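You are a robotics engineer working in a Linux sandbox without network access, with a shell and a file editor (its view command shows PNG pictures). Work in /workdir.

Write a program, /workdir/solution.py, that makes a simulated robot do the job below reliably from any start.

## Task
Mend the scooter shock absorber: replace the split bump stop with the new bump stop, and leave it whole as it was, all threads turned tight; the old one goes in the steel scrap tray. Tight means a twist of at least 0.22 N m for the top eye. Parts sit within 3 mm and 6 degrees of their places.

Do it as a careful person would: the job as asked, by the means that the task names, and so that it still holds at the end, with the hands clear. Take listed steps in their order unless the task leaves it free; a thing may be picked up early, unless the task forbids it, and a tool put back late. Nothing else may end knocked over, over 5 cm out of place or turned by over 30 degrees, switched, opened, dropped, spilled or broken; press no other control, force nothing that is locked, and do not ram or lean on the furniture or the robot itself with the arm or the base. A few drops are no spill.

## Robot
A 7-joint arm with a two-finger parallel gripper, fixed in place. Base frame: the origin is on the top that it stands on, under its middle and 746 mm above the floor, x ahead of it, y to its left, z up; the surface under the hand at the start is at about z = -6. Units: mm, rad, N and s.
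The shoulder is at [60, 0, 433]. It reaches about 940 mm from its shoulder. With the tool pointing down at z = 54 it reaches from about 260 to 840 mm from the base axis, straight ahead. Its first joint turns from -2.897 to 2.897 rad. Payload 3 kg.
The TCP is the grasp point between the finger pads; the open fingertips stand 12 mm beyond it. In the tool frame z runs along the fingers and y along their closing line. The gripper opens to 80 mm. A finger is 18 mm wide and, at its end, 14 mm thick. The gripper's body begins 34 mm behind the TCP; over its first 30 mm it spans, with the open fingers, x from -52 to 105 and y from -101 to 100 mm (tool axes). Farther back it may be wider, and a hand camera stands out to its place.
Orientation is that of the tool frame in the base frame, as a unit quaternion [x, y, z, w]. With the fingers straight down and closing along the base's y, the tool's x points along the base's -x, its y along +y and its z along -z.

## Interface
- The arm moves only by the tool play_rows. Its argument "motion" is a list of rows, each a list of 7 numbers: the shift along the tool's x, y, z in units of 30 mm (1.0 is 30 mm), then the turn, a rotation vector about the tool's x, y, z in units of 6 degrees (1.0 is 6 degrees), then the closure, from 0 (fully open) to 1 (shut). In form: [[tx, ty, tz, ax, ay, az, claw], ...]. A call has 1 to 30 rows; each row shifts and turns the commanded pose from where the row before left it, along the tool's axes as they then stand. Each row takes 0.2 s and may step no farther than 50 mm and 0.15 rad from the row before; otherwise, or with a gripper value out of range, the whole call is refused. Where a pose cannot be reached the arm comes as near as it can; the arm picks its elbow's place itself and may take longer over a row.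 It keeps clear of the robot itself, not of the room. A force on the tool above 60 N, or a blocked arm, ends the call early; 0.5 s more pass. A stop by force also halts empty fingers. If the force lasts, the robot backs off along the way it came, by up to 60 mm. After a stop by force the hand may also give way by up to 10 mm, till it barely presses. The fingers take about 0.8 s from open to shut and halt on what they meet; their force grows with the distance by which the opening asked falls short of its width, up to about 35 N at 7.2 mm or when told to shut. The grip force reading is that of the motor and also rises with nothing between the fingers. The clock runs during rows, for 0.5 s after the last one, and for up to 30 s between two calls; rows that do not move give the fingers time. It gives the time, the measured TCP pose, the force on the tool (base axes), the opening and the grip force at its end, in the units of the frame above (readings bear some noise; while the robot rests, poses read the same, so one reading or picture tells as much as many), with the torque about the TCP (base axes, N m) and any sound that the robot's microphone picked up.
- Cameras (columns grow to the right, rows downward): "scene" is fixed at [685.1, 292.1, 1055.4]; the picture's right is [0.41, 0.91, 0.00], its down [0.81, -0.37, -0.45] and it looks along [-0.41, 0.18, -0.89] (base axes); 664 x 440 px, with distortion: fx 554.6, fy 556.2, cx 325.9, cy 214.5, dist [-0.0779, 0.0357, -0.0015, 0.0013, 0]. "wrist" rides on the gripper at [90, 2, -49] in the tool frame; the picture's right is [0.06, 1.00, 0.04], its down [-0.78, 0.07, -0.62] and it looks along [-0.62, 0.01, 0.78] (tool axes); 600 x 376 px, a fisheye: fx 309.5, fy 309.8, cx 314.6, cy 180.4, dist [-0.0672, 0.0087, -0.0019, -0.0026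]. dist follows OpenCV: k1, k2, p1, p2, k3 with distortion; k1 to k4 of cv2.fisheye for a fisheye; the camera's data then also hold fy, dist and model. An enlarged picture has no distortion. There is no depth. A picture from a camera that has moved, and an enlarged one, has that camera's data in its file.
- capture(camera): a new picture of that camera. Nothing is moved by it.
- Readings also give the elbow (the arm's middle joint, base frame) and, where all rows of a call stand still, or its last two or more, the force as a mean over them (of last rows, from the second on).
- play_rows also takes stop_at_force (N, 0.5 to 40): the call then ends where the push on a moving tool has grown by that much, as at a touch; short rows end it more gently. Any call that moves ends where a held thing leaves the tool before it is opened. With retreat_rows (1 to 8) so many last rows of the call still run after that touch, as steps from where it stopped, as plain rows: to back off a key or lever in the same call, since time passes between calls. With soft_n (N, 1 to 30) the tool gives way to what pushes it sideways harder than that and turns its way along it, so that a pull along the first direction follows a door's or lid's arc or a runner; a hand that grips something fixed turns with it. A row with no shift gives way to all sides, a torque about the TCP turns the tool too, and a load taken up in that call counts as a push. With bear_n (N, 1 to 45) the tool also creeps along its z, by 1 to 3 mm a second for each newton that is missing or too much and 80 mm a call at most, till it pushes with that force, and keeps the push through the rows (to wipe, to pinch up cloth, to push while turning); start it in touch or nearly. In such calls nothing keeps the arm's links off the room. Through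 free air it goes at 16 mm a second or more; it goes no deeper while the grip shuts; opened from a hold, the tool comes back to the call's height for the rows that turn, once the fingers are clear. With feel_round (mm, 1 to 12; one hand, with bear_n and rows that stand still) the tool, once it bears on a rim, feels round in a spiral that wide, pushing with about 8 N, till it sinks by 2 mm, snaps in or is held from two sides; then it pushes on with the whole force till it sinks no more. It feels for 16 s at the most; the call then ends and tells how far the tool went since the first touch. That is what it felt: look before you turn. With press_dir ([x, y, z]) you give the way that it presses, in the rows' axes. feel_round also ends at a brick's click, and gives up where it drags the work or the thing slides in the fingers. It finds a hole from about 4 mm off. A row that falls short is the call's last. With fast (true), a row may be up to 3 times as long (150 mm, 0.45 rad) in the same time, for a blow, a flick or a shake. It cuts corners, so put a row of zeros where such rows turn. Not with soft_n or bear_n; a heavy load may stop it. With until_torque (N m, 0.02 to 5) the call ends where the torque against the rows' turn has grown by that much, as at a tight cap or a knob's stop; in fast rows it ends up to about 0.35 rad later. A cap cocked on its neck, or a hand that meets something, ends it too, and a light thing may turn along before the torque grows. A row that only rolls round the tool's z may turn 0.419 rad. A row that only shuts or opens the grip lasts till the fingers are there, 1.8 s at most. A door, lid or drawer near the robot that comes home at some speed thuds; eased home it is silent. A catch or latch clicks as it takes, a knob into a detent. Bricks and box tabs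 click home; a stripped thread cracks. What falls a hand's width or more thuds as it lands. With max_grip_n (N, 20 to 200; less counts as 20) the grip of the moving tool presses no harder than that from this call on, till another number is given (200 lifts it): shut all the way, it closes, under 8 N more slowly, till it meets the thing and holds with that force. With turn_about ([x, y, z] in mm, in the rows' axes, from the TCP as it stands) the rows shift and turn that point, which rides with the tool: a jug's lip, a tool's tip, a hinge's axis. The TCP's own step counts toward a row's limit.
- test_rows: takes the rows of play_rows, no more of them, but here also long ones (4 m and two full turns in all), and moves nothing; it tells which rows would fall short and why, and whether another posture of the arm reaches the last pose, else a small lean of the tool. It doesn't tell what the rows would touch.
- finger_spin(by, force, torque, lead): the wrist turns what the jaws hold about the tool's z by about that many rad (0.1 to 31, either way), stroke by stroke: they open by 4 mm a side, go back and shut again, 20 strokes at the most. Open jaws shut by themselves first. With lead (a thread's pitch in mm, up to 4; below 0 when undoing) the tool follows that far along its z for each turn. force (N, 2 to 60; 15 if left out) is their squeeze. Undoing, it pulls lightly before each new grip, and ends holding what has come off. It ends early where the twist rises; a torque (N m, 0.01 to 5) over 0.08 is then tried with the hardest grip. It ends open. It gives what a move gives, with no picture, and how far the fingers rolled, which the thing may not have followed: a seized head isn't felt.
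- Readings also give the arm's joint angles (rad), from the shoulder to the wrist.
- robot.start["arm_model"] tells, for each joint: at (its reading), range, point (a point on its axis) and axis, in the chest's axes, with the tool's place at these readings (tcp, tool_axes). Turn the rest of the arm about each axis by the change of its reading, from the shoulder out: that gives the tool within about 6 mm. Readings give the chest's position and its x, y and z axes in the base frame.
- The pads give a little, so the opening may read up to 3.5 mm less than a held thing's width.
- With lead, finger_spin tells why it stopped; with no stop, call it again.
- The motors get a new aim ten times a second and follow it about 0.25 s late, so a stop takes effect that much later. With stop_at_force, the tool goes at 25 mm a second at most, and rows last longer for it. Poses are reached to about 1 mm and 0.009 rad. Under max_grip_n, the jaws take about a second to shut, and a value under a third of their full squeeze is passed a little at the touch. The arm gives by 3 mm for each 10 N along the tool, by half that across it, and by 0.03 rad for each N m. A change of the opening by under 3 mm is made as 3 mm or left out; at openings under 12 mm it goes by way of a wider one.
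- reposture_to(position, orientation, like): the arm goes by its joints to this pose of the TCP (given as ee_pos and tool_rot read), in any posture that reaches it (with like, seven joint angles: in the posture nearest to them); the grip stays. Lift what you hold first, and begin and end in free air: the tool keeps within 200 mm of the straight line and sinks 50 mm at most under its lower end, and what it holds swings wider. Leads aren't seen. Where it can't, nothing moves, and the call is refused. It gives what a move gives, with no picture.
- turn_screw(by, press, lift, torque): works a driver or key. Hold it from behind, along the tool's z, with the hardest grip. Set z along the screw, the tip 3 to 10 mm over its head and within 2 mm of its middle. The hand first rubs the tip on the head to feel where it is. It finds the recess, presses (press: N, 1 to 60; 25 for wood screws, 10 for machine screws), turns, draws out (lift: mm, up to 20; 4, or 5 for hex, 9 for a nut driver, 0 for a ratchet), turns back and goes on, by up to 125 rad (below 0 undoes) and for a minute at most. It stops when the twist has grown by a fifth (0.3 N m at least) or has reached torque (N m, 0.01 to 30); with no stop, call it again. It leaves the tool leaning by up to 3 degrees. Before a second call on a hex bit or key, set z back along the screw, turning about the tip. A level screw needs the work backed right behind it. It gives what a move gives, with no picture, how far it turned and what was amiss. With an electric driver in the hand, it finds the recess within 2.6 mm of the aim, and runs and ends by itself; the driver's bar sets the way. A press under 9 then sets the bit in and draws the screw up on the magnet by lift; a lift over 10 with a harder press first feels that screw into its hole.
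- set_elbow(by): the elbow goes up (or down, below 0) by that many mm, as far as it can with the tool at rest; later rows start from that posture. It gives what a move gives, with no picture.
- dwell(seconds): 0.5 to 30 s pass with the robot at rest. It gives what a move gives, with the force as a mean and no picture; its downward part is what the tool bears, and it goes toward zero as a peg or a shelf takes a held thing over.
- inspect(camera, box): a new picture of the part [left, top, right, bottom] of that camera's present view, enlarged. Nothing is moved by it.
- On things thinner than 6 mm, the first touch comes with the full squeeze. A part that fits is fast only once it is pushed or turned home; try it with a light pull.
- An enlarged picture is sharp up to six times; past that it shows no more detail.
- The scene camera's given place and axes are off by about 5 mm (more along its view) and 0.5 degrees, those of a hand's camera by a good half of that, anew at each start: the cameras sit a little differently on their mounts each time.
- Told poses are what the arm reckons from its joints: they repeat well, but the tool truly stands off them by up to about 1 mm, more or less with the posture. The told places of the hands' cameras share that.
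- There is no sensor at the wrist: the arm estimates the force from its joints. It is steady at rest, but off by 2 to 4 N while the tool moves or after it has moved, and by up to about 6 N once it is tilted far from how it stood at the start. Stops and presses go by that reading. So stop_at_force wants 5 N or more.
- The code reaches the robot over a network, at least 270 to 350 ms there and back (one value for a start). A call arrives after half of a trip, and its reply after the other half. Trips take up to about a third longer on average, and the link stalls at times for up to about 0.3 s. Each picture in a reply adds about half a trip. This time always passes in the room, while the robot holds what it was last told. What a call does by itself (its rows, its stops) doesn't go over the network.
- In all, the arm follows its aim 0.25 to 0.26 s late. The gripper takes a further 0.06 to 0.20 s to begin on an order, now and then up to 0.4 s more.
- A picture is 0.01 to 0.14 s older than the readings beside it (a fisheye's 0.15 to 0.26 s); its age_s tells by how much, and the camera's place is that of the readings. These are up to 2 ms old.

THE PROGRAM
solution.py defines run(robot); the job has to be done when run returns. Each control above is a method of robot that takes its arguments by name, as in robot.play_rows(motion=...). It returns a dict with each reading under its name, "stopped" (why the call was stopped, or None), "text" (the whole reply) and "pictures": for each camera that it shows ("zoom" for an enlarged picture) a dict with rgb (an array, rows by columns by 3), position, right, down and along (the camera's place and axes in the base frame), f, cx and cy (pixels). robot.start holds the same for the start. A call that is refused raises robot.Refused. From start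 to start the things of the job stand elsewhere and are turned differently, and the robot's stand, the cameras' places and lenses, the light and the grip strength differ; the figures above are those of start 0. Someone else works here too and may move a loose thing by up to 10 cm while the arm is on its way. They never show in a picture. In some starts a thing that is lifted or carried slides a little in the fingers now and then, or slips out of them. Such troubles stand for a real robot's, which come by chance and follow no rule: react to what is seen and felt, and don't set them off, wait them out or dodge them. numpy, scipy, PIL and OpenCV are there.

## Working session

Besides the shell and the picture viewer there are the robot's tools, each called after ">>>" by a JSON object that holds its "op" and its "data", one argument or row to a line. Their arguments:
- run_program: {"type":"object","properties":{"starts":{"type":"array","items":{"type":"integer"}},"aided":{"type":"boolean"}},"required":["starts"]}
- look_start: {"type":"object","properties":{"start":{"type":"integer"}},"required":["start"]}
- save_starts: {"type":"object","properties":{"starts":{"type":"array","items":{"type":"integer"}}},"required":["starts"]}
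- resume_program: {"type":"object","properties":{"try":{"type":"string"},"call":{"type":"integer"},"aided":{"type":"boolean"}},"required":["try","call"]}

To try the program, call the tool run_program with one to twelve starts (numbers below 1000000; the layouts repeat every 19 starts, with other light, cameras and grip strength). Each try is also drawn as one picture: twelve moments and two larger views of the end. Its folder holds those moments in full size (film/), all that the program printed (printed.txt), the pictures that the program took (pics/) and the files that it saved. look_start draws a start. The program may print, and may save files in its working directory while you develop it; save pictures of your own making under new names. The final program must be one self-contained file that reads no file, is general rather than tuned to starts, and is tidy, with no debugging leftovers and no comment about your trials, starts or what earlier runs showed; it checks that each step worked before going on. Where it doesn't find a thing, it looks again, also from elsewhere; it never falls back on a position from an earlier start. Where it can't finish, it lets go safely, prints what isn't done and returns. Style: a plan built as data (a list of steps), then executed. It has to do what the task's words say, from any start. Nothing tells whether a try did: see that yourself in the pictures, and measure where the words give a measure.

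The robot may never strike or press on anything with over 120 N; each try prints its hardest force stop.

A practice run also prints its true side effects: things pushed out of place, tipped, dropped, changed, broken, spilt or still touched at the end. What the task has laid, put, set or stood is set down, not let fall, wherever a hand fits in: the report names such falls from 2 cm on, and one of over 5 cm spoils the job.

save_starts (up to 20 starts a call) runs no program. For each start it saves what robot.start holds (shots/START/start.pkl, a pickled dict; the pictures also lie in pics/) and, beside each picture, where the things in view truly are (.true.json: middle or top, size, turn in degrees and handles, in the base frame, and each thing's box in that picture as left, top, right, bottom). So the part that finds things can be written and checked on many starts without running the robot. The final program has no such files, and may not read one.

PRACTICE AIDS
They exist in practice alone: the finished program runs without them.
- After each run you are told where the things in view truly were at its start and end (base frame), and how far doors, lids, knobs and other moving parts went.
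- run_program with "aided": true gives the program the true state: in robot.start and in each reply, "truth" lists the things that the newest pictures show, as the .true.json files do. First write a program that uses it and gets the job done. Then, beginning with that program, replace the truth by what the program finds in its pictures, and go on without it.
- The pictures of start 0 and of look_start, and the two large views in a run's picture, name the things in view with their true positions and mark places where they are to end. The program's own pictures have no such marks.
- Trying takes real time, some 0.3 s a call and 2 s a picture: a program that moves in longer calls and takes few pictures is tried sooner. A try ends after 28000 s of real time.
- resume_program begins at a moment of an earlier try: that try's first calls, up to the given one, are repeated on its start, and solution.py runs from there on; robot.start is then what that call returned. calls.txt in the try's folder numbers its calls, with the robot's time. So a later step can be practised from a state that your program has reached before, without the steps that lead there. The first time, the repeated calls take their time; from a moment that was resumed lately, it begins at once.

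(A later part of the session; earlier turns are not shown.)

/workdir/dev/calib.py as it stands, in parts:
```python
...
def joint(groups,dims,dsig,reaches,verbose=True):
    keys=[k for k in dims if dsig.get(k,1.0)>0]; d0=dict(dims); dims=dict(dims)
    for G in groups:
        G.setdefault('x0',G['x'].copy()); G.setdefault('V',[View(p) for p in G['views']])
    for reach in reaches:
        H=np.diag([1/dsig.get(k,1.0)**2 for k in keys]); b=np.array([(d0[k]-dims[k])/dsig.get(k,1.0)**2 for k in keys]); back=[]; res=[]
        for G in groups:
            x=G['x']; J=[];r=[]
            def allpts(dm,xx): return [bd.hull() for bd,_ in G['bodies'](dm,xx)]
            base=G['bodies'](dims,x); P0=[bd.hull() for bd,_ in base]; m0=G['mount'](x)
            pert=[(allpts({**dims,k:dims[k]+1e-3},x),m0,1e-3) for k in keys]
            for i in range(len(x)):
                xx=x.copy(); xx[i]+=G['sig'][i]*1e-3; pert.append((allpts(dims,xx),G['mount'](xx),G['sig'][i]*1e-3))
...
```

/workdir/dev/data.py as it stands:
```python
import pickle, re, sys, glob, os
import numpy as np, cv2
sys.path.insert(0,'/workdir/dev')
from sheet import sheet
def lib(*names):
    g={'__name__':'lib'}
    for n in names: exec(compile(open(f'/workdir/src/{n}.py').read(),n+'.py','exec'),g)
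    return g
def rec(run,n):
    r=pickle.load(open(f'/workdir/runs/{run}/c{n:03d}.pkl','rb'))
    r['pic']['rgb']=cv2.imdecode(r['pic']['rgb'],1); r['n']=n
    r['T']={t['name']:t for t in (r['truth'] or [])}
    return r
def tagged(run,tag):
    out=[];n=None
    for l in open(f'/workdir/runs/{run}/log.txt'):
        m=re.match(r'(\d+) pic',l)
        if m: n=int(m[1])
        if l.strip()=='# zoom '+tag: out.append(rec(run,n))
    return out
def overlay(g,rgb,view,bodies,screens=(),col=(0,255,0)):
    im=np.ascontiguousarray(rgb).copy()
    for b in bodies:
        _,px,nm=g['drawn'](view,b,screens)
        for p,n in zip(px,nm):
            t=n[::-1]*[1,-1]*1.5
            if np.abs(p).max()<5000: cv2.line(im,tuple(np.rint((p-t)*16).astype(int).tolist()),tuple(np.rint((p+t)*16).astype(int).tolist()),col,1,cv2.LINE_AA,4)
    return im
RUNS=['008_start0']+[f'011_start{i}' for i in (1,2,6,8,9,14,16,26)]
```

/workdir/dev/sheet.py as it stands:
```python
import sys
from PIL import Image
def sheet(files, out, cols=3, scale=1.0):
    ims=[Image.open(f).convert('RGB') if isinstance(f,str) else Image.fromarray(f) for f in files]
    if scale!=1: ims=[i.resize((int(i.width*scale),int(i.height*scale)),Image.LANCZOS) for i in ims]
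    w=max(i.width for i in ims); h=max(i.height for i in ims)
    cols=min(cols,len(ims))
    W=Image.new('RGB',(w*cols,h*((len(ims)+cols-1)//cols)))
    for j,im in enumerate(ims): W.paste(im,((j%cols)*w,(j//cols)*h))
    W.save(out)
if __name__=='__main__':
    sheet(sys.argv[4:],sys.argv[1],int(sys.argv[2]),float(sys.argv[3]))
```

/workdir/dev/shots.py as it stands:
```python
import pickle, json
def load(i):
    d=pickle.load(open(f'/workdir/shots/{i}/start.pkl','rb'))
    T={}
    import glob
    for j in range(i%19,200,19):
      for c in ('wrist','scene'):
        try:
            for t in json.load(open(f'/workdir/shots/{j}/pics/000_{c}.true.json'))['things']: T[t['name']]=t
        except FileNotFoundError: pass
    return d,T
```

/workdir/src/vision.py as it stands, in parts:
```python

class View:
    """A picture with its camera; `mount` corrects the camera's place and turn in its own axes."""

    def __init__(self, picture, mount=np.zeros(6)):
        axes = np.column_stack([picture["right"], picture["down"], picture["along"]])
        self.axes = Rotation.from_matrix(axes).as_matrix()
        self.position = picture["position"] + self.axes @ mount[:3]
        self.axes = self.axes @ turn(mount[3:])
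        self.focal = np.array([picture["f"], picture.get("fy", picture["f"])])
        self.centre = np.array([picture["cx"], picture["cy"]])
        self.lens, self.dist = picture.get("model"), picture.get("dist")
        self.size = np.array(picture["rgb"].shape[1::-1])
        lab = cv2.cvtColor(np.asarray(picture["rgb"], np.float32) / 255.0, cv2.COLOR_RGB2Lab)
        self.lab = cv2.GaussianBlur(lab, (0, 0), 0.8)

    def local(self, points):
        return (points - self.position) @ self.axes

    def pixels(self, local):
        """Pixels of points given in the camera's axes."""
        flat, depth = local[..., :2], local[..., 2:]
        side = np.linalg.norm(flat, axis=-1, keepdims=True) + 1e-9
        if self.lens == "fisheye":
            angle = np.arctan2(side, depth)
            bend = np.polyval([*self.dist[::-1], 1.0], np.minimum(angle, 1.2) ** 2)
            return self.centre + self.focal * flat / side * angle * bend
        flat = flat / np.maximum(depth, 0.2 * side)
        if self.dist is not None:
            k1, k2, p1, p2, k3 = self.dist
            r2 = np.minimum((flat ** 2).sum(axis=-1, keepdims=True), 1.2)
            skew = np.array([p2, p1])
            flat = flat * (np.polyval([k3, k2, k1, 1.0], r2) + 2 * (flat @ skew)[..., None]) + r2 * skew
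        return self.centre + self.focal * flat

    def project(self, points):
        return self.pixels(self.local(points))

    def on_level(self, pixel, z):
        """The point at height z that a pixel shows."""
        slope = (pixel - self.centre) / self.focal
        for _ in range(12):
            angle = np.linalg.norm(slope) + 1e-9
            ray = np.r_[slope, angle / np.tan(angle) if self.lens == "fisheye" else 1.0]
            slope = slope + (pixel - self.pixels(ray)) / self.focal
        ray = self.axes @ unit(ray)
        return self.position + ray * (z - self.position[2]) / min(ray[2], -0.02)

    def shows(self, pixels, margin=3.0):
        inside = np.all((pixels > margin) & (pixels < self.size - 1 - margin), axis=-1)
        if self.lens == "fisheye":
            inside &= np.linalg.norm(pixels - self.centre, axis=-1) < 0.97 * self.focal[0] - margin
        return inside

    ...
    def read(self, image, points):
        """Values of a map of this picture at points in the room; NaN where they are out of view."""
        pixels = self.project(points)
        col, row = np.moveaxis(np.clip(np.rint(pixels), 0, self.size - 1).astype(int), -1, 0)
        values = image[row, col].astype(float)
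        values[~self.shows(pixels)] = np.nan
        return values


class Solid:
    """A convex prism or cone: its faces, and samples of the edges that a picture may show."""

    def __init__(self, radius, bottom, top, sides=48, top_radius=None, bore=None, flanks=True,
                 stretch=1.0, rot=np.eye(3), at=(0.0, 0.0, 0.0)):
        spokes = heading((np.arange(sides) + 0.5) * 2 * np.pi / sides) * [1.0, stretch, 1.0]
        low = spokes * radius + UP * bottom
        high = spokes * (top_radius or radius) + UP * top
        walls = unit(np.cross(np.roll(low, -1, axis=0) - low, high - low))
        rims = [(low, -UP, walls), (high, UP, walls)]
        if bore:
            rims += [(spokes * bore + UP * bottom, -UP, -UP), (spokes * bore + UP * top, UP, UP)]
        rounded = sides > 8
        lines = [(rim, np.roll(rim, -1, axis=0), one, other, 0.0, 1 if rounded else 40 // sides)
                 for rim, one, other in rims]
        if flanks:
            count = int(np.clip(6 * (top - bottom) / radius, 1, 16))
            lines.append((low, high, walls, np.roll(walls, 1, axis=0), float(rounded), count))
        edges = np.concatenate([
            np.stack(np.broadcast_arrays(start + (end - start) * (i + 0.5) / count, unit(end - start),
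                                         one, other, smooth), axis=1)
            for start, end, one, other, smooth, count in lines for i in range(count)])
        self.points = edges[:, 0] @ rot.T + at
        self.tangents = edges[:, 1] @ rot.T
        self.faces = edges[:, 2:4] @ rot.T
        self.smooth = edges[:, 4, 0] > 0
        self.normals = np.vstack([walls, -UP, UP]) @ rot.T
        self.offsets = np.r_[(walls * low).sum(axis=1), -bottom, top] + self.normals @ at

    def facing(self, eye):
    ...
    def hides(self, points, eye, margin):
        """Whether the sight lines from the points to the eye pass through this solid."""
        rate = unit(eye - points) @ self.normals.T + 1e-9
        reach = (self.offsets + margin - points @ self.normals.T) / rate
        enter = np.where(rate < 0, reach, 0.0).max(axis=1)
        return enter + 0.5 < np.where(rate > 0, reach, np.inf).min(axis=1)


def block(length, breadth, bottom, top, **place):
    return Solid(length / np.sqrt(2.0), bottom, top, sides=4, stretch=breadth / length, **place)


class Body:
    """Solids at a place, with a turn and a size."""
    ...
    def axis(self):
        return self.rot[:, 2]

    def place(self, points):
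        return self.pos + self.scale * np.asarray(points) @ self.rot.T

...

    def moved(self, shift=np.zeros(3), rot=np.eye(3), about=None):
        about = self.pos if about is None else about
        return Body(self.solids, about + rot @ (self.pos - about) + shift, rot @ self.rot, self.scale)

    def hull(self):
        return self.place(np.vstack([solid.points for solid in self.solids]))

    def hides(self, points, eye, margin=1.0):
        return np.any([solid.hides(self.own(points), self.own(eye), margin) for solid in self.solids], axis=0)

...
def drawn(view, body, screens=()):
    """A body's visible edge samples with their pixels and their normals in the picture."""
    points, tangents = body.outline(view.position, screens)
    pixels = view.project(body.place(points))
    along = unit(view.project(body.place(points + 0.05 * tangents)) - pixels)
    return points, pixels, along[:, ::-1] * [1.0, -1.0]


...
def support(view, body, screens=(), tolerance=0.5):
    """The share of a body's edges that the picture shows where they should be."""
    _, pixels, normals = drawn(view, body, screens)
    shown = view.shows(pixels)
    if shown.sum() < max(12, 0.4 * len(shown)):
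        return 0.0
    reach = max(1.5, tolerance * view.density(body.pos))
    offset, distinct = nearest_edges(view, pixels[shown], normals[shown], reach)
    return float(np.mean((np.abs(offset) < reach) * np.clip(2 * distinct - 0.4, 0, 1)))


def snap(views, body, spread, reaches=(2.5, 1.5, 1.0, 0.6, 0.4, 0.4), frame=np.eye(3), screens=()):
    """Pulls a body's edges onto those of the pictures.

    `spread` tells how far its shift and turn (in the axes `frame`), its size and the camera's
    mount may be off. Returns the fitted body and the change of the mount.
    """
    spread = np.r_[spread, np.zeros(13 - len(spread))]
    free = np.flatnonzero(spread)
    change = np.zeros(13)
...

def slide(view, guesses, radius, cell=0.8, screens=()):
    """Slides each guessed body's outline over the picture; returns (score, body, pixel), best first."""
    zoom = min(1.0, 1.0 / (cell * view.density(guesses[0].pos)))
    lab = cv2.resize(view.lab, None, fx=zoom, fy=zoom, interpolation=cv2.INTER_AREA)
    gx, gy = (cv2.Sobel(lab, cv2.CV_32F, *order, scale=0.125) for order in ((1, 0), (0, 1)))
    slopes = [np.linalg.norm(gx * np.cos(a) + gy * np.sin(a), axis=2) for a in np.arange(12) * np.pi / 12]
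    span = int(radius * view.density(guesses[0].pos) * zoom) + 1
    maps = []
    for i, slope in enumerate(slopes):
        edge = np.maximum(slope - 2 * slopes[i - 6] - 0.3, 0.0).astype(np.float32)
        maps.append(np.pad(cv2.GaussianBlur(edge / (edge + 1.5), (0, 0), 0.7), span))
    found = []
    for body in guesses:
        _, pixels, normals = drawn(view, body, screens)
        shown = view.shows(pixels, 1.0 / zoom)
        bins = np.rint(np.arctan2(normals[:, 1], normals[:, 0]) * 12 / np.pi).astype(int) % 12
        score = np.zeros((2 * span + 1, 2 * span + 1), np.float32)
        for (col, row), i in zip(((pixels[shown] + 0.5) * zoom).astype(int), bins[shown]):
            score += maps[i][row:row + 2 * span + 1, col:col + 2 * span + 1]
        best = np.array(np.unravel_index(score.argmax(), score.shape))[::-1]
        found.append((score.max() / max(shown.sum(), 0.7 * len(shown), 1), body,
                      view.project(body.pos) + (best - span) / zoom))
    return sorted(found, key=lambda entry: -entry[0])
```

```bash
cd /workdir && cp src/arm.py dev/arm_old.py && cat > src/arm.py <<'E'
"""Replaces the split bump stop of a scooter shock absorber.

The absorber is surveyed with the wrist camera, taken apart down to the bump stop, and built up
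again with the new stop. Things are found by fitting simple solids to the edges in the pictures.
PLAN, at the end, lists the steps. Lengths are in mm and angles in rad.
"""
from dataclasses import dataclass
from functools import cached_property

import cv2
import numpy as np
from scipy import ndimage
from scipy.spatial.transform import Rotation

AHEAD, LEFT, UP = np.eye(3)
FINGERTIP = 12.0
PALM = 37.4
FULL_OPENING = 80.0


class Failed(Exception):
    """A step did not work."""


class Slipped(Failed):
    """The held part has left the fingers."""


def unit(v):
    return v / (np.linalg.norm(v, axis=-1, keepdims=True) + 1e-12)


def turn(rotvec):
    return Rotation.from_rotvec(rotvec).as_matrix()


def rotvec(matrix):
    return Rotation.from_matrix(matrix).as_rotvec()


def wrap(angle, middle=0.0, period=2 * np.pi):
    return (angle - middle + period / 2) % period - period / 2 + middle


def heading(angle):
    return np.stack([np.cos(angle), np.sin(angle), np.zeros_like(angle)], axis=-1)


def bearing(vector):
    return np.arctan2(vector[1], vector[0])


def at_height(point, z):
    return np.array([point[0], point[1], z], float)


def apart(one, other):
    """The level distance between points."""
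    return np.linalg.norm((one - other)[..., :2], axis=-1)


def hand_rot(yaw, lean=0.0):
    """Fingers down with the camera on the side `yaw`; a lean lifts the camera over them."""
    return turn(UP * yaw) @ np.diag([1.0, -1.0, -1.0]) @ turn(LEFT * lean)


def hand_yaw(rot):
    return np.arctan2(rot[0, 1], -rot[1, 1])


def lean_for(upward):
    """The hand's lean at which a direction in the tool's axes points up."""
    return np.arctan2(upward[0], -upward[2])


class Arm:
    """Moves the hand to poses in the base frame and keeps track of the commanded pose."""

    MID_TWIST = 0.785
    STILL = (np.zeros(3), np.zeros(3))

    def __init__(self, robot):
        self.robot = robot
        self.reading = robot.start
        self.aim_pos, self.aim_rot = self.pos, self.rot
        self.opening = FULL_OPENING
        self.holding = False
        self.shoulder = np.add(robot.start["arm_model"]["point"][0], robot.start["chest position"])

    @property
    def pos(self):
        return np.array(self.reading["ee_pos"], float)

    @property
    def rot(self):
        return Rotation.from_quat(self.reading["tool_rot"]).as_matrix()

    @property
    def width(self):
        return self.reading["width"]

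    @property
    def torque(self):
        """The torque on the hand about the upright."""
        return self.reading["ft_torque"][2]

    def rest_yaw(self, point):
        """The yaw at which the camera is on the robot's side of the hand."""
        return bearing(point - self.shoulder) + np.pi

    def twist(self, point, yaw):
        """How far the wrist is turned from its rest, within the range of the last joint."""
        return wrap(yaw - self.rest_yaw(point), self.MID_TWIST)

    def rows(self, steps):
        claw = 1.0 - self.opening / FULL_OPENING
        return [np.r_[shift / 30.0, spin / np.radians(6.0), claw].tolist() for shift, spin in steps]

    def steps(self, poses, speed, spin, rest):
        """Steps of (shift, turn) through (position, rotation) poses; long ones swing round the shoulder."""
        steps, pos, rot = [], self.aim_pos, self.aim_rot
        for goal in poses:
            ends = []
            for end_pos, end_rot in ((pos, rot), goal):
                yaw, lean, swing = hand_yaw(end_rot), lean_for(end_rot[2]), self.rest_yaw(end_pos)
                yaw = swing + self.twist(end_pos, yaw)
                swing *= apart(pos, goal[0]) > 250.0
                ends.append(np.r_[turn(-UP * swing) @ (end_pos - self.shoulder), swing,
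                                  yaw, lean, rotvec(hand_rot(yaw, lean).T @ end_rot)])
            way = ends[1] - ends[0]
            length = np.linalg.norm([*way[:3], way[3] * max(np.linalg.norm(end[:2]) for end in ends)])
            count = int(np.ceil(max(length / speed, np.linalg.norm(way[4:]) / spin) - 1e-6))
            for state in np.linspace(*ends, count + 1)[1:]:
                next_pos = self.shoulder + turn(UP * state[3]) @ state[:3]
                next_rot = hand_rot(*state[4:6]) @ turn(state[6:])
                steps.append((rot.T @ (next_pos - pos), rotvec(rot.T @ next_rot)))
                pos, rot = next_pos, next_rot
            steps += [self.STILL] * (rest if count else 0)
        return steps or [self.STILL]

    def play(self, steps, **options):
        """Plays steps; returns why they were stopped, or None."""
        for first in range(0, len(steps), 30):
            batch = steps[first:first + 30]
            self.reading = self.robot.play_rows(motion=self.rows(batch), **options)
            path = [(self.aim_pos, self.aim_rot)]
            for shift, spin in batch:
                pos, rot = path[-1]
                path += [(pos + rot @ shift * part, rot @ turn(spin * part)) for part in np.linspace(0.05, 1, 20)]
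            stopped, text, pos, rot = self.reading["stopped"], self.reading["text"], self.pos, self.rot
            if "measured one" in text or "bear_n" in options:
                self.aim_pos, self.aim_rot = pos, rot
            elif stopped:
                self.aim_pos, self.aim_rot = min(path, key=lambda pose: np.hypot(
                    np.linalg.norm(pose[0] - pos), 100 * np.linalg.norm(pose[1] - rot)))
            else:
                self.aim_pos, self.aim_rot = path[-1]
            if self.holding and (self.width < 6.0 or "left the tool" in text):
                self.holding = False
                raise Slipped("the part slipped out of the fingers")
            if stopped:
                return stopped
        return None

    def move(self, *poses, speed=35.0, spin=0.14, rest=1, **options):
        return self.play(self.steps(poses, speed, spin, rest), **options)

    def reaches(self, *poses):
        rows = self.rows(self.steps(poses, 150.0, 0.6, 0))
        return "every row is in reach" in self.robot.test_rows(motion=rows)["text"]

    def shift(self, by, **options):
        return self.move((self.aim_pos + by, self.aim_rot), **options)

    def sink(self, z, force, speed=3.0):
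        """Goes straight down to a height; tells whether something was touched on the way."""
        return bool(self.shift(UP * (z - self.pos[2]), speed=speed, stop_at_force=force))

    def close_in(self, pos, rot):
        """Comes down on a pose in short stages, making up for what the arm's friction leaves over."""
        shift, spin = np.zeros(3), np.zeros(3)
        for gap in (10.0, 5.0, 0.0):
            if self.move((pos + UP * gap + shift, turn(spin) @ rot), speed=5.0, stop_at_force=10):
                raise Failed("the hand met something on its way down")
            shift += pos + UP * gap - self.pos
            spin += rotvec(rot @ self.rot.T)

    def roll(self, angle, sink=0.0, spin=0.4, **options):
        """Turns about the fingers' axis, clockwise as seen from the wrist."""
        count = max(1, int(np.ceil(abs(angle) / spin)))
        return self.play([(UP * sink / count, UP * angle / count)] * count, **options)

    def jaws(self, opening, **options):
        self.opening = min(opening, FULL_OPENING)
        self.holding = False
        self.play([self.STILL], **options)
E
python3 - <<'E'
s=open('/workdir/src/vision.py').read()
s=s.replace('''        lab = cv2.cvtColor(np.asarray(picture["rgb"], np.float32) / 255.0, cv2.COLOR_RGB2Lab)
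        self.lab = cv2.GaussianBlur(lab, (0, 0), 0.8)
''','''        lab = cv2.cvtColor(np.asarray(picture["rgb"], np.float32) / 255.0, cv2.COLOR_RGB2Lab)
        self.lab = cv2.GaussianBlur(lab, (0, 0), 0.8)
        greys = self.lab[(np.linalg.norm(self.lab[..., 1:], axis=2) < 17) & (self.lab[..., 0] > 30)]
        if len(greys):
            cast = np.median(greys, axis=0)
            self.lab[..., 1:] -= cast[1:] * (self.lab[..., :1] + 16) / (cast[0] + 16)

    def coloured(self, colour):
        """The pixels whose hue and chroma lie in a colour's ranges."""
        (first, last), (least, most) = colour
        chroma, hue = cv2.cartToPolar(self.lab[..., 1].copy(), self.lab[..., 2].copy(), angleInDegrees=True)
        return ((hue - first) % 360 <= last - first) & (chroma >= least) & (chroma < most)

    @cached_property
    def bare(self):
        """The pixels of the bare table: the largest smooth grey patch."""
        light = cv2.GaussianBlur(self.lab[..., 0], (0, 0), 0.8)
        smooth = (np.hypot(*np.gradient(light)) < 1.5) & (light > 15) & self.coloured(GREY)
        patches, _ = ndimage.label(ndimage.binary_opening(smooth, iterations=2))
        return patches == np.bincount(patches.ravel(), minlength=2)[1:].argmax() + 1
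''')
s=s.replace('''

class View:''','''

BLUE = ((220, 310), (5, 60))
RED = ((-15, 52), (22, 120))
BROWN = ((35, 78), (9, 40))
YELLOW = ((62, 115), (20, 120))
GREY = ((0, 360), (0, 10))


class View:''',1)
s=s.replace('''top_radius=None, bore=None, flanks=True,
                 stretch=1.0,''','''top_radius=None, bore=None, sunk=0.0,
                 flanks=True, stretch=1.0,''')
s=s.replace('''rims += [(spokes * bore + UP * bottom, -UP, -UP), (spokes * bore + UP * top, UP, UP)]''','''rims += [(spokes * bore + UP * (bottom + sunk), -UP, -UP), (spokes * bore + UP * (top - sunk), UP, UP)]''')
s=s.replace('''    def moved(self, shift=np.zeros(3), rot=np.eye(3), about=None):
        about = self.pos if about is None else about
        return Body(self.solids, about + rot @ (self.pos - about) + shift, rot @ self.rot, self.scale)

    def hull(self):
        return self.place(np.vstack([solid.points for solid in self.solids]))
''','''    def moved(self, shift=np.zeros(3), rot=np.eye(3), about=np.zeros(3)):
        return Body(self.solids, about + rot @ (self.pos - about) + shift, rot @ self.rot, self.scale)

    def depth(self, points):
        """How far points lie inside the body, at least; negative outside."""
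        own = self.own(points)
        return self.scale * np.max([(s.offsets - own @ s.normals.T).min(axis=-1) for s in self.solids], axis=0)

    def gap(self, other):
        return -max(self.depth(other.hull).max(), other.depth(self.hull).max())
''')
s=s.replace('''    def place(self, points):''','''    @cached_property
    def hull(self):
        return self.place(np.vstack([solid.points for solid in self.solids]))

    @property
    def middle(self):
        return (self.hull.min(axis=0) + self.hull.max(axis=0)) / 2

    @property
    def bottom(self):
        return self.hull[:, 2].min()

    @property
    def top(self):
        return self.hull[:, 2].max()

    def place(self, points):''')
s=s.replace('"""How far points lie inside the body, at least; negative outside."""','"""About how deep points lie inside the body; negative outside."""')
s=s.replace("view.density(body.pos)","view.density(body.middle)").replace("view.density(guesses[0].pos)","view.density(guesses[0].middle)")
i=s.index("def slide(")
s=s[:i]+'''def slide(view, guesses, radius, cell=0.8, screens=()):
    """Slides each guessed body's outline over the picture; returns the scores and where the middles end."""
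    density = view.density(guesses[0].middle)
    zoom = min(1.0, 1.0 / (cell * density))
    lab = cv2.resize(view.lab, None, fx=zoom, fy=zoom, interpolation=cv2.INTER_AREA)
    gx, gy = (cv2.Sobel(lab, cv2.CV_32F, *order, scale=0.125) for order in ((1, 0), (0, 1)))
    slopes = [np.linalg.norm(gx * np.cos(a) + gy * np.sin(a), axis=2) for a in np.arange(12) * np.pi / 12]
    span = int(radius * density * zoom) + 1
    maps = []
    for i, slope in enumerate(slopes):
        edge = np.maximum(slope - 2 * slopes[i - 6] - 0.3, 0.0).astype(np.float32)
        maps.append(np.pad(cv2.GaussianBlur(edge / (edge + 1.5), (0, 0), 0.7), span))
    scores, middles = [], []
    for body in guesses:
        _, pixels, normals = drawn(view, body, screens)
        shown = view.shows(pixels, 1.0 / zoom)
        bins = np.rint(bearing(normals.T) * 12 / np.pi).astype(int) % 12
        score = np.zeros((2 * span + 1, 2 * span + 1), np.float32)
        for (col, row), i in zip(((pixels[shown] + 0.5) * zoom).astype(int), bins[shown]):
            score += maps[i][row:row + 2 * span + 1, col:col + 2 * span + 1]
        best = np.array(np.unravel_index(score.argmax(), score.shape))[::-1]
        scores.append(score.max() / max(shown.sum(), 0.7 * len(shown), 30))
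        middles.append(view.project(body.middle) + (best - span) / zoom)
    return np.array(scores), np.array(middles)


def tint(view, body, colour, screens=()):
    """The share of a body's picture that has this colour."""
    core = body.middle + 0.88 * (body.hull - body.middle)
    for screen in screens:
        core = core[~screen.hides(core, view.position)]
    values = view.read(view.coloured(colour), core)
    return np.sum(values == 1) / max(np.isfinite(values).sum(), 1)


def recognise(view, guesses, radius, spread, colour, frame=np.eye(3), screens=(), slack=1.0):
    """The body that the picture shows within `radius` of one of the guesses, or None.

    `slack` widens all tolerances, for a thing whose shape is only roughly known.
    """
    scores, middles = slide(view, guesses, radius, 0.8 * slack, screens)
    ways = frame * spread[:3]
    best, best_support = None, 0.62
    for i in np.argsort(-scores)[:5]:
        body = guesses[i]
        for _ in range(3):
            pixel = view.project(body.middle)
            slopes = 100 * (view.project(body.middle + 0.01 * ways.T) - pixel).T
            body = body.moved(ways @ np.linalg.lstsq(slopes, middles[i] - pixel, rcond=None)[0])
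        body, _ = snap([view], body, spread, slack, frame, screens)
        share = support(view, body, screens, 0.5 * slack)
        if share > best_support and tint(view, body, colour, screens) > 0.5:
            best, best_support = body, share
    return best


def triangulate(views, guesses, radius, screens=()):
    """The guess that fits all the views best, moved to where their sight lines meet."""
    slides = [slide(view, guesses, radius, 1.2, screens) for view in views]
    best = np.sum([scores for scores, _ in slides], axis=0).argmax()
    rays = [view.ray(middles[best]) for view, (_, middles) in zip(views, slides)]
    across = [np.eye(3) - np.outer(ray, ray) for ray in rays]
    middle = np.linalg.solve(sum(across), sum(a @ view.position for a, view in zip(across, views)))
    return guesses[best].moved(middle - guesses[best].middle)
'''
s=s.replace("def snap(views, body, spread, reaches=(2.5, 1.5, 1.0, 0.6, 0.4, 0.4), frame","def snap(views, body, spread, slack=1.0, frame").replace("for reach in reaches:","for reach in slack * np.array([2.0, 1.5, 1.0, 0.6, 0.4, 0.4]):")
a=s.index("    def on_level"); b=s.index("    def shows")
s=s[:a]+'''    def ray(self, pixel):
        """The direction in the room that a pixel shows."""
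        slope = (pixel - self.centre) / self.focal
        for _ in range(12):
            angle = np.linalg.norm(slope) + 1e-9
            ray = np.r_[slope, angle / np.tan(angle) if self.lens == "fisheye" else 1.0]
            slope = slope + (pixel - self.pixels(ray)) / self.focal
        return self.axes @ unit(ray)

'''+s[b:]
s=s.replace('''        values[~self.shows(pixels)] = np.nan
        return values
''','''        values[~self.shows(pixels)] = np.nan
        return values

    def covered(self, bodies):
        """The pixels that bodies take up."""
        mask = np.zeros(self.size[::-1], np.uint8)
        for body in bodies:
            for solid in body.solids:
                local = self.local(body.place(solid.points))
                local = local[local[:, 2] > 5.0]
                if len(local):
                    cv2.fillConvexPoly(mask, cv2.convexHull(np.rint(self.pixels(local)).astype(np.int32)), 1)
        return mask > 0
''')
open('/workdir/src/vision.py','w').write(s)
E
sed -i 's/bd.hull()/bd.hull/g' dev/calib.py
cat > src/things.py <<'E'


@dataclass(frozen=True, eq=False)
class Thing:
    """A loose thing at its nominal size, with its foot at the origin."""

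    name: str
    colour: tuple
    solids: list
    height: float
    width: float = 0.0
    waist: float = 0.0          # the height at which it is gripped
    seat: float = 0.0           # the height of its foot in the absorber
    squeeze: float = 30.0
    reversible: bool = True     # alike at both ends
    other_rests: tuple = ()     # turns that lay it on its other faces
    slack: float = 1.0          # how roughly its shape is known


ON_SIDE = turn(LEFT * np.pi / 2)
ON_FACE = turn(AHEAD * np.pi / 2)
STOP_SOLIDS = [Solid(12.2, 1.0, 16.8, bore=5.6, sunk=0.2)]

EYE = Thing("top eye", YELLOW,
            [Solid(12.5, 0.0, 14.7, sides=6), Solid(15.0, -9.1, 9.1, rot=ON_FACE, at=UP * 31.8),
             Solid(8.35, -10.0, 10.0, flanks=False, rot=ON_FACE, at=UP * 31.8)],
            46.8, width=20.0, waist=31.8, seat=157.0, squeeze=200.0, reversible=False,
            other_rests=(turn(AHEAD * 1.62), turn(LEFT * 1.44)))
PLATE = Thing("top plate", GREY, [Solid(24.05, 0.0, 8.5), Solid(5.5, -0.1, 11.3, flanks=False)],
              11.5, width=48.0, waist=4.5, seat=145.5, reversible=False,
              other_rests=(ON_SIDE, turn(LEFT * np.pi)))
SPRING = Thing("coil spring", RED, [Solid(22.0, 0.0, 76.0, bore=17.0)],
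               76.0, width=44.0, waist=62.0, seat=69.5, other_rests=(ON_SIDE,))
SLEEVE = Thing("dust sleeve", GREY, [Solid(16.0, 0.3, 67.5, bore=13.0, sunk=0.6)],
               68.0, width=32.0, waist=56.0, seat=69.5, squeeze=20.0, other_rests=(ON_SIDE,))
RING = Thing("steel stop ring", GREY, [Solid(12.2, 0.3, 9.5, bore=5.6, sunk=0.8)],
             10.0, width=24.0, waist=5.0, seat=123.0, other_rests=(ON_SIDE,))
OLD_STOP = Thing("split bump stop", BROWN, STOP_SOLIDS,
                 18.0, width=24.0, waist=13.0, seat=105.0, squeeze=20.0, other_rests=(ON_SIDE,))
NEW_STOP = Thing("new bump stop", YELLOW, STOP_SOLIDS,
                 18.0, width=24.0, waist=13.0, seat=105.0, squeeze=20.0, other_rests=(ON_SIDE,))
TRAY = Thing("scrap tray", GREY, [block(112.0, 86.0, 0.0, 23.0, top_radius=86.5, flanks=False)], 23.0, slack=2.5)

ROD_TIP = 172.8
BASE_SOLIDS = [block(80.3, 70.4, 0.0, 3.6, flanks=False), block(124.8, 24.0, 0.0, 0.8, flanks=False)]
STRUT_SOLIDS = [block(125.0, 24.0, 0.0, 8.0), block(80.0, 70.0, 0.0, 7.0), block(46.0, 48.0, 0.0, 45.0),
                Solid(26.0, 45.0, 60.0), Solid(22.5, 60.0, 69.5), Solid(11.8, 69.5, 105.0)]
ROD_SOLIDS = [Solid(5.2, 105.0, ROD_TIP, sides=12)]
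LEAFLET_SLOPE = 0.95
LEAFLET_SOLIDS = [block(480.0, 360.0, -120.0, 0.0, at=LEFT * 180.0)]
STAND = Body([block(420.0, 400.0, -20.0, 105.0)], [-50.0, 0.0, 0.0])


def finger_solids(opening):
    return [solid for side in (-LEFT, LEFT) for solid in (
        block(18.0, 14.0, -8.0, FINGERTIP, at=side * (opening / 2 + 7.0)),
        block(22.0, 26.0, -PALM, -8.0, at=side * (opening / 2 + 15.0)))]


def hand_solids(lens):
    """The gripper's body, its camera and the wrist, in the tool's axes."""
    return [block(34.0, 202.0, -70.0, -PALM), block(52.0, 202.0, -105.0, -70.0),
            block(28.0, 34.0, -82.0, -44.0, at=-AHEAD * 38.0),
            block(40.0, 32.0, -20.0, 20.0, at=lens + [7.0, 0.0, -10.0]),
            block(80.0, 24.0, -88.0, -68.0, at=AHEAD * 55.0),
            Solid(52.0, -160.0, -105.0, sides=8), Solid(125.0, -290.0, -160.0, sides=8)]
E
```

```text
(no output)
```

```bash
cd /workdir && for r in 1 2 8 26; do echo == $r; grep -A9 -m1 "until_torque" runs/011_start$r/log.txt | grep -v "pic\|zoom" | sed 's/; the commanded.*//; s/p=\[[^]]*\]//; s/the torque against the turn grew by as much as was asked/TQ/' | cut -c1-150; done; sed -n '/until_torque/,$p' runs/010_start0/log.txt | sed 's/; the commanded.*//; s/p=\[[^]]*\]//' | cut -c1-140 | head -24
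```

```text
== 1
237 [29] until_torque=0.5 t=481  y=-117.5 tl=2.2 F=[-1.9,13.0,1.7] Tz=-0.23 w=0.0 g=42 stopped in row 16: the force on the tool passed its limit at 63
   # SLIPPED
239 dwellseconds=3 t=485  y=-117.7 tl=2.2 F=[2.6,10.6,-1.3] Tz=-0.14 w=0.0 g=42 
   # eye [259.0, 435.0, 187.0] yaw -40.0 tilt 0 [162.0, 211.0] inhand [22.  -7.5  9. ]
   # plate [259.0, 435.0, 156.0] yaw 39.0 tilt 0 [151.0, 162.0] inhand [23.2 -7.6 40. ]
   # spring [260.0, 435.0, 111.0] yaw 43.0 tilt 0 [71.0, 151.0] inhand [24.4 -8.7 85. ]
   # sleeve [259.0, 434.0, 107.0] yaw 40.0 tilt 0 [72.0, 142.0] inhand [25.9 -8.3 88.9]
   # ring [259.0, 434.0, 132.0] yaw 40.0 tilt 0 [127.0, 137.0] inhand [25.  -8.2 64. ]
== 2
264 [29] until_torque=0.5 t=542  y=-152.9 tl=0.0 F=[-8.1,-6.9,1.2] Tz=0.01 w=19.3 g=58 
265 [1] t=544  y=-152.9 tl=0.0 F=[-1.2,-0.1,0.9] Tz=0.0 w=44.4 g=0 
266 [8] t=547  y=27.2 tl=0.3 F=[-1.6,1.4,-0.5] Tz=-0.11 w=44.4 g=0 
267 [1] t=548  y=26.9 tl=0.3 F=[-2.1,1.4,-0.5] Tz=-0.06 w=23.4 g=0 
268 [1] max_grip_n=200 t=549  y=26.9 tl=0.2 F=[-0.6,-1.0,0.0] Tz=-0.13 w=19.3 g=58 
269 [30] until_torque=0.5 t=556  y=-59.0 tl=0.0 F=[3.8,-5.7,-0.2] Tz=-0.11 w=19.3 g=58 
270 [30] until_torque=0.5 t=563  y=-144.3 tl=0.0 F=[-3.9,-7.4,-0.2] Tz=-0.04 w=19.3 g=58 
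271 [3] until_torque=0.5 t=564  y=-153.0 tl=0.0 F=[-3.4,-7.2,0.2] Tz=0.07 w=19.3 g=58 
272 [1] t=567  y=-152.9 tl=0.0 F=[-1.0,-0.6,0.4] Tz=0.01 w=44.4 g=0 
273 [8] t=569  y=27.2 tl=0.3 F=[-0.9,-0.3,-0.5] Tz=-0.11 w=44.4 g=0 
== 8
254 [29] until_torque=0.5 t=511  y=-104.9 tl=2.1 F=[0.1,7.2,-1.3] Tz=-0.14 w=0.0 g=34 stopped in row 10: the force on the tool passed its limit at 61 
   # SLIPPED
256 dwellseconds=3 t=515  y=-104.8 tl=2.2 F=[0.2,7.0,-1.1] Tz=-0.13 w=0.0 g=33 
   # eye [262.0, 387.0, 165.0] yaw -32.0 tilt 0 [143.0, 186.0] inhand [22.3 -8.7  7.5]
   # plate [262.0, 387.0, 138.0] yaw 51.0 tilt 0 [133.0, 143.0] inhand [23.3 -8.8 34.4]
   # spring [262.0, 387.0, 97.0] yaw 50.0 tilt 0 [62.0, 133.0] inhand [24.8 -9.  75.4]
   # sleeve [261.0, 387.0, 94.0] yaw 49.0 tilt 0 [62.0, 125.0] inhand [25.1 -8.1 78.4]
   # ring [262.0, 387.0, 116.0] yaw 53.0 tilt 0 [111.0, 121.0] inhand [24.1 -8.9 56.4]
== 26
238 [29] until_torque=0.5 t=497  y=-73.2 tl=0.1 F=[-0.6,-2.8,4.3] Tz=0.48 w=29.0 g=56 stopped in row 2: the torque grew by the amount asked
   # TIGHT deg 1401.3711874033736 s 0.9124311083894672 0.48 base 43.0
239 [30] until_torque=0.5 t=498  y=-72.2 tl=0.2 F=[-0.7,-1.5,2.7] Tz=0.51 w=28.6 g=56 stopped in row 2: the torque grew by the amount asked
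   # TIGHT deg 1400.3855695130092 s 0.9124311083894672 0.51 base 43.0
   # eye [196.0, 340.0, 166.0] yaw -43.0 tilt 0 [144.0, 188.0] inhand [0.1 0.4 5.8]
241 [1] t=500  y=-73.0 tl=0.0 F=[-2.0,-0.5,2.0] Tz=-0.01 w=49.7 g=0 
242 [5] t=502  y=-73.0 tl=0.2 F=[0.5,0.5,2.7] Tz=0.02 w=49.7 g=0 
```

```bash
cd /workdir && python3 - <<'E'
s=open('src/vision.py').read()
s=s.replace("sides=48, top_radius=None,","sides=48, flare=1.0,").replace("spokes * (top_radius or radius)","spokes * radius * flare")
open('src/vision.py','w').write(s)
s=open('src/things.py').read()
s=s.replace("top_radius=86.5,","flare=1.1,")
s=s.replace('''LEAFLET_SLOPE =''','''TRAY_WALLS = [wall for side in (-1, 1) for wall in (block(128.0, 10.0, 0.0, 24.0, at=LEFT * 45.0 * side),
                                                    block(10.0, 100.0, 0.0, 24.0, at=AHEAD * 59.0 * side))]
LEAFLET_SLOPE =''')
s=s.replace("ROD_TIP = 172.8\n","STACK = (OLD_STOP, RING, SLEEVE, SPRING, PLATE, EYE)\n\nROD_TIP = 172.8\nPITCH = 1.3\n").replace("slack=2.5)\n\nSTACK","slack=2.5)\nSTACK")
s=s.replace("def finger_solids","@cache\ndef finger_solids")
open('src/things.py','w').write(s)
s=open('src/arm.py').read()
s=s.replace("from dataclasses import dataclass\nfrom functools import cached_property","import heapq\nfrom dataclasses import dataclass\nfrom functools import cache, cached_property")
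open('src/arm.py','w').write(s)
E
cat > src/bench.py <<'E'


CELL = 4.0
YAWS = np.arange(24) * np.pi / 12


def level_grid(middle, reach):
    steps = np.arange(-reach, reach + 1.0, CELL)
    return middle + steps[:, None, None] * AHEAD + steps[:, None] * LEFT


def spot_absorber(views):
    """Where the views show a blue base under a red spring under a golden eye, or None."""
    cells = level_grid(np.zeros(3), 900.0).reshape(-1, 3)
    ring = heading(YAWS[::2])
    marks = ((BLUE, ring * 30.0), (RED, np.vstack([ring * 17.0 + UP * z for z in (60.0, 85.0, 110.0)])),
             (YELLOW, np.vstack([ring * 7.0 + UP * z for z in (170.0, 185.0)])))
    cells = cells[np.any([view.read(view.coloured(YELLOW), cells + UP * 180.0) == 1 for view in views], axis=0)]
    score = np.zeros(len(cells))
    for view in views:
        shares = [np.mean(view.read(view.coloured(colour), cells[:, None] + points) == 1, axis=1)
                  for colour, points in marks]
        score += np.cbrt(np.prod(shares, axis=0))
    return cells[score > 0.9 * score.max()].mean(axis=0) if np.any(score > 0.35) else None


def measure_absorber(pictures, rough):
    """Fits the whole absorber to pictures from all round it; returns its base, its eye and the camera's mount."""
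    views = [View(picture) for picture in pictures]
    column = [Body([Solid(28.0, 45.0, 160.0)], rough.pos, rough.rot, rough.scale)]
    base = triangulate(views, [rough], 14.0, column)
    eye = triangulate(views, [Body(EYE.solids, base.place(UP * EYE.seat * size), turn(UP * yaw), base.scale * size)
                              for yaw in YAWS / 2 for size in (0.96, 1.0, 1.04)], 16.0)
    whole = Body(BASE_SOLIDS, at_height(eye.pos, base.pos[2]), base.rot, (eye.pos[2] - base.pos[2]) / EYE.seat)
    eye, mount = Body(EYE.solids, eye.pos, eye.rot, whole.scale), np.zeros(6)
    spread = [3.0, 3.0, 6.0, 0.002, 0.002, 0.03, 0.03, 3.0, 3.0, 4.0, 0.005, 0.005, 0.005]
    for slack in (2.5, 1.0):
        on_top = eye.moved(-whole.pos).moved(rot=whole.rot.T)
        solids = (BASE_SOLIDS + [PLATE.solids[0].moved(UP * PLATE.seat)]
                  + [solid.moved(UP * on_top.pos[2] / whole.scale, on_top.rot) for solid in EYE.solids])
        column = [Body([Solid(25.0, 45.0, 60.0), Solid(22.0, 60.0, PLATE.seat)], whole.pos, whole.rot, whole.scale)]
        whole, change = snap(views, Body(solids, whole.pos, whole.rot, whole.scale), spread, slack, screens=column)
        mount += change
        views = [View(picture, mount) for picture in pictures]
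        eye, _ = snap(views, Body(EYE.solids, whole.place(UP * EYE.seat), eye.rot, whole.scale), [0, 0, 1, 0, 0, 0.1])
    if np.mean([support(view, eye) for view in views]) < 0.6:
        raise Failed("the absorber could not be measured")
    return Body(BASE_SOLIDS, whole.pos, whole.rot, whole.scale), eye, mount


class Bench:
    """What is known of the table and of the things on it."""

    def __init__(self, base, eye, views):
        self.base, self.level, self.scale = base, base.pos[2], base.scale
        self.tip = base.place(UP * ROD_TIP)
        self.strut = Body(STRUT_SOLIDS, base.pos, base.rot, base.scale)
        self.rod = Body(ROD_SOLIDS, base.pos, base.rot, base.scale)
        self.things = {part: self.seated(part) for part in STACK} | {EYE: eye}
        self.cells = level_grid(base.pos, 560.0)
        self.free = np.any([view.read(view.bare, self.cells) == 1 for view in views], axis=0)
        self.table = ndimage.binary_fill_holes(ndimage.binary_closing(self.free, iterations=15))
        self.leaflet = self.find_leaflet(views)

    def find_leaflet(self, views):
        """The sloping board: paper with bare table before it and at its ends."""
        paper = np.any([view.read(view.coloured(GREY) & (view.lab[..., 0] > np.median(view.lab[view.bare, 0])),
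                                  self.cells) == 1 for view in views], axis=0) & ~self.free
        found = []
        for yaw in np.radians(np.arange(0.0, 360.0, 2.0)):
            along, back, _ = np.moveaxis(level_grid(np.zeros(3), 300.0) @ turn(UP * yaw), -1, 0)
            along, behind = np.abs(along), (back > 0) & (back < 60)
            zones = ((paper, behind & (along < 205)), (self.free, behind & (along > 225) & (along < 270)),
                     (self.free, (back <= 0) & (back > -30) & (along < 205)))
            score = np.prod([cv2.filter2D(np.float32(mask), -1, zone / zone.sum(), borderType=cv2.BORDER_CONSTANT)
                             for mask, zone in zones], axis=0)
            found.append((score.max(), yaw, score.argmax()))
        score, yaw, cell = max(found)
        if score < 0.3:
            raise Failed("the leaflet was not seen")
        return Body(LEAFLET_SOLIDS, self.cells.reshape(-1, 3)[cell], turn(UP * yaw) @ turn(AHEAD * LEAFLET_SLOPE))

    def seated(self, part):
        return Body(part.solids, self.base.place(UP * part.seat), self.base.rot, self.scale)

    def on_rod(self, body):
        return apart(body.middle, self.tip) < 15.0 and body.bottom > self.level + 50.0

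    def is_seated(self, part):
        body = self.things[part]
        return self.on_rod(body) and body.axis[2] > 0.996 and body.pos[2] < self.seated(part).pos[2] + 2.2

    def summit(self):
        return max([self.tip[2]] + [body.top for body in self.things.values()])

    def obstacles(self, but=None, absorber=True):
        bodies = [Body(TRAY_WALLS, body.pos, body.rot, body.scale) if thing is TRAY else body
                  for thing, body in self.things.items() if thing is not but and (absorber or not self.on_rod(body))]
        return bodies + [self.leaflet, STAND] + [self.strut, self.rod] * absorber

    def rests(self, thing, point):
        """The ways in which a thing can lie on the table at a point."""
        bodies = []
        for rest in (np.eye(3), *thing.other_rests):
            all_round = thing not in (EYE, TRAY) and abs(rest[2, 2]) > 0.9
            for yaw in YAWS[:1] if all_round else YAWS / 2 if thing.reversible else YAWS:
                body = Body(thing.solids, point, turn(UP * yaw) @ rest, 1.0 if thing is TRAY else self.scale)
                sunk = body.pos[2] if rest[2, 2] > 0.9 else body.bottom
                bodies.append(body.moved(at_height(point - body.middle, self.level - sunk)))
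        return bodies

    def strangers(self, view, thing, hand):
        """Where a wide view shows something unknown that could be the thing, the likeliest first."""
        known = view.covered(self.obstacles(but=thing) + [hand])
        shown = view.coloured(thing.colour) & ~view.bare & ~ndimage.binary_dilation(known, iterations=2)
        size = 110.0 if thing is TRAY else np.sqrt(thing.width * max(thing.width, thing.height))
        patches = view.read(shown, self.cells + UP * min(size, thing.height) / 2) == 1
        patches = ndimage.binary_fill_holes(patches & self.table)
        share = ndimage.gaussian_filter(np.float32(patches), 0.4 * size / CELL)
        peaks = (share == ndimage.maximum_filter(share, 9)) & (share > 0.25)
        return self.cells[peaks][np.argsort(-share[peaks])]

    def parking_spots(self, shoulder):
        """Free spots within easy reach, the nearest to the absorber first."""
        good = (ndimage.distance_transform_edt(self.free) * CELL > 55.0) & (apart(self.cells, self.tip) > 145.0)
        good &= ndimage.distance_transform_edt(self.table) * CELL > 75.0
        good &= np.abs(apart(self.cells, shoulder) - 530.0) < 190.0
        spots = self.cells[good]
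        for thing, body in self.things.items():
            spots = spots[apart(spots, body.middle) > {TRAY: 125.0, NEW_STOP: 125.0}.get(thing, 92.0)]
        while len(spots):
            spot = spots[apart(spots, self.tip).argmin()]
            spots = spots[apart(spots, spot) > 40.0]
            yield spot
E
python3 - <<'E'
s=open('/workdir/src/vision.py').read()
s=s.replace('''        self.points = edges[:, 0] @ rot.T + at
        self.tangents = edges[:, 1] @ rot.T
        self.faces = edges[:, 2:4] @ rot.T
        self.smooth = edges[:, 4, 0] > 0
        self.normals = np.vstack([walls, -UP, UP]) @ rot.T
        self.offsets = np.r_[(walls * low).sum(axis=1), -bottom, top] + self.normals @ at
''','''        self.points, self.tangents, self.faces = edges[:, 0], edges[:, 1], edges[:, 2:4]
        self.smooth = edges[:, 4, 0] > 0
        self.normals = np.vstack([walls, -UP, UP])
        self.offsets = np.r_[(walls * low).sum(axis=1), -bottom, top]

    def moved(self, shift, rot=np.eye(3)):
        solid = copy(self)
        solid.points, solid.tangents = self.points @ rot.T + shift, self.tangents @ rot.T
        solid.faces, solid.normals = self.faces @ rot.T, self.normals @ rot.T
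        solid.offsets = self.offsets + solid.normals @ shift
        return solid
''')
s=s.replace('''bore=None, sunk=0.0,
                 flanks=True, stretch=1.0, rot=np.eye(3), at=(0.0, 0.0, 0.0)):''','''stretch=1.0, bore=None, sunk=0.0, flanks=True):''')
s=s.replace('''def block(length, breadth, bottom, top, **place):
    return Solid(length / np.sqrt(2.0), bottom, top, sides=4, stretch=breadth / length, **place)''','''def block(length, breadth, bottom, top, at=np.zeros(3), **shape):
    return Solid(length / np.sqrt(2.0), bottom, top, sides=4, stretch=breadth / length, **shape).moved(at)''')
open('/workdir/src/vision.py','w').write(s)
s=open('/workdir/src/things.py').read()
s=s.replace(", rot=ON_FACE, at=UP * 31.8)",").moved(UP * 31.8, ON_FACE)")
open('/workdir/src/things.py','w').write(s)
s=open('/workdir/src/arm.py').read()
s=s.replace("import heapq\n","import heapq\nfrom copy import copy\n")
open('/workdir/src/arm.py','w').write(s)
E
cd dev && cat > t5.py <<'E'
from data import *
from shots import load
import time
g=lib('arm','vision','things','bench'); globals().update({k:v for k,v in g.items() if k[0]!='_'})
np.set_printoptions(precision=1,suppress=True,linewidth=200)
out=[]
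for i in range(39):
    d,T=load(i); p=spot_absorber([View(x) for x in d['pictures'].values()])
    out.append(None if p is None else round(float(apart(p,np.array(T['top eye']['centre'])))))
print(out)
cal=pickle.load(open('cal.pkl','rb')); ims=[]
for run in RUNS:
    fs=sorted(glob.glob(f'/workdir/runs/{run}/c*.pkl'))[:3]; rs=[rec(run,int(f[-7:-4])) for f in fs]; T={}
    for r in rs: T.update(r['T'])
    c=cal[run]; vs=[View(r['pic'],c[7:13]) for r in rs if r['kind']=='wrist']
    p=spot_absorber(vs); t0=time.time()
    rough=Body(BASE_SOLIDS,c[:3]+[3,-2,4],turn(UP*(c[3]+.02)),c[4]*.98)
    base,eye,m=measure_absorber([r['pic'] for r in tagged(run,'survey')],rough); t1=time.time()
    print(run,round(apart(p,c[:3])),base.pos-c[:3],round(base.scale/c[4],3),m[:3]-c[7:10],round(np.degrees(wrap(bearing(eye.rot[:,0])-c[5],0,np.pi)),1),round(t1-t0,1),end=' ')
    B=Bench(Body(BASE_SOLIDS,c[:3],turn(UP*c[3]),c[4]),eye,vs)
    print(round(time.time()-t1,1),round(np.degrees(bearing(B.leaflet.rot[:,0]))),T.get('leaflet',{}).get('yaw'),B.leaflet.own(np.array(T['leaflet']['centre'])) if 'leaflet' in T else '')
    im=np.dstack([B.free*160+B.table*60,B.free*160+B.table*60,(B.leaflet.depth(B.cells+UP*2)>0)*255]).astype(np.uint8)
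    for k,sp in zip(range(6),B.parking_spots(np.array([60.,0,433]))): cv2.circle(im,tuple(((sp-B.cells[0,0])[1::-1]/4).astype(int).tolist()),3,(255,0,0),-1)
    for v,r in zip(vs,rs):
      hand=Body(finger_solids(80.),r['pos'],Rotation.from_quat(r['quat']).as_matrix())
      for th,col in((TRAY,(0,120,0)),(NEW_STOP,(255,0,255))):
        for k,sp in enumerate(B.strangers(v,th,hand)): cv2.circle(im,tuple(((sp-B.cells[0,0])[1::-1]/4).astype(int).tolist()),5 if k==0 else 2,col,1)
    ims.append(im)
sheet(ims,'/workdir/dev/a.png',5,1.3)
E
rm -f a.png; python3 t5.py
```

```text
[12, 7, 2, 24, 4, 8, 6, 4, 30, 13, 7, 3, 11, 2, 4, 14, 2, 5, 4, 19, 4, 0, 10, 7, 11, 3, 3, 13, 5, 2, 4, 7, 6, 8, 6, 1, 12, 4, 1]
008_start0 2 [  0.   -0.1 -16. ] 1.071 [ 0.4 -1.2 -8.5] 0.1 0.8 1.5 38 47.0 [ 47.5 183.9 -20. ]
011_start1 4 [-0.2  0.3 -2.4] 0.994 [ 0.1 -2.1  3.8] -0.4 0.8 1.6 52 53.0 [  3.7 162.8  -7.5]
011_start2 2 [ 0.  0. 10.] 0.987 [-0.3  3.8 -3.6] 0.3 0.8 1.6 42 42.0 [  5.8 163.1  -6.3]
011_start6 6 [ 0.   0.  -3.1] 1.014 [-0.1 -0.4 -1.7] 0.2 0.8 1.5 50 52.0 [ -6.3 161.8  -9.6]
011_start8 3 [ 0.  -0.  15.3] 0.948 [0.5 3.6 3.7] 0.2 0.8 1.6 58 59.0 [-11.2 164.1  -7.6]
011_start9 4 [ -0.1   0.  -11.3] 1.026 [-0.2 -3.7  1.4] 0.3 0.8 1.7 38 49.0 [ 50.2 193.  -22.2]
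011_start14 5 [-0.2  0.3 -1.9] 1.018 [ 0.2  1.  -4.1] -0.3 0.8 1.6 46 47.0 [ -9.7 165.1  -4. ]
011_start16 2 [0.1 0.4 9.6] 0.982 [-0.   3.5 -2.1] -0.3 0.8 1.6 2 -6.0 [-35.9 184.7 -16. ]
011_start26 2 [-0.   0.  -0.3] 1.001 [-0.3 -0.7  1. ] 0.2 0.8 1.6 40 41.0 [  4.8 161.7  -6.1]
```

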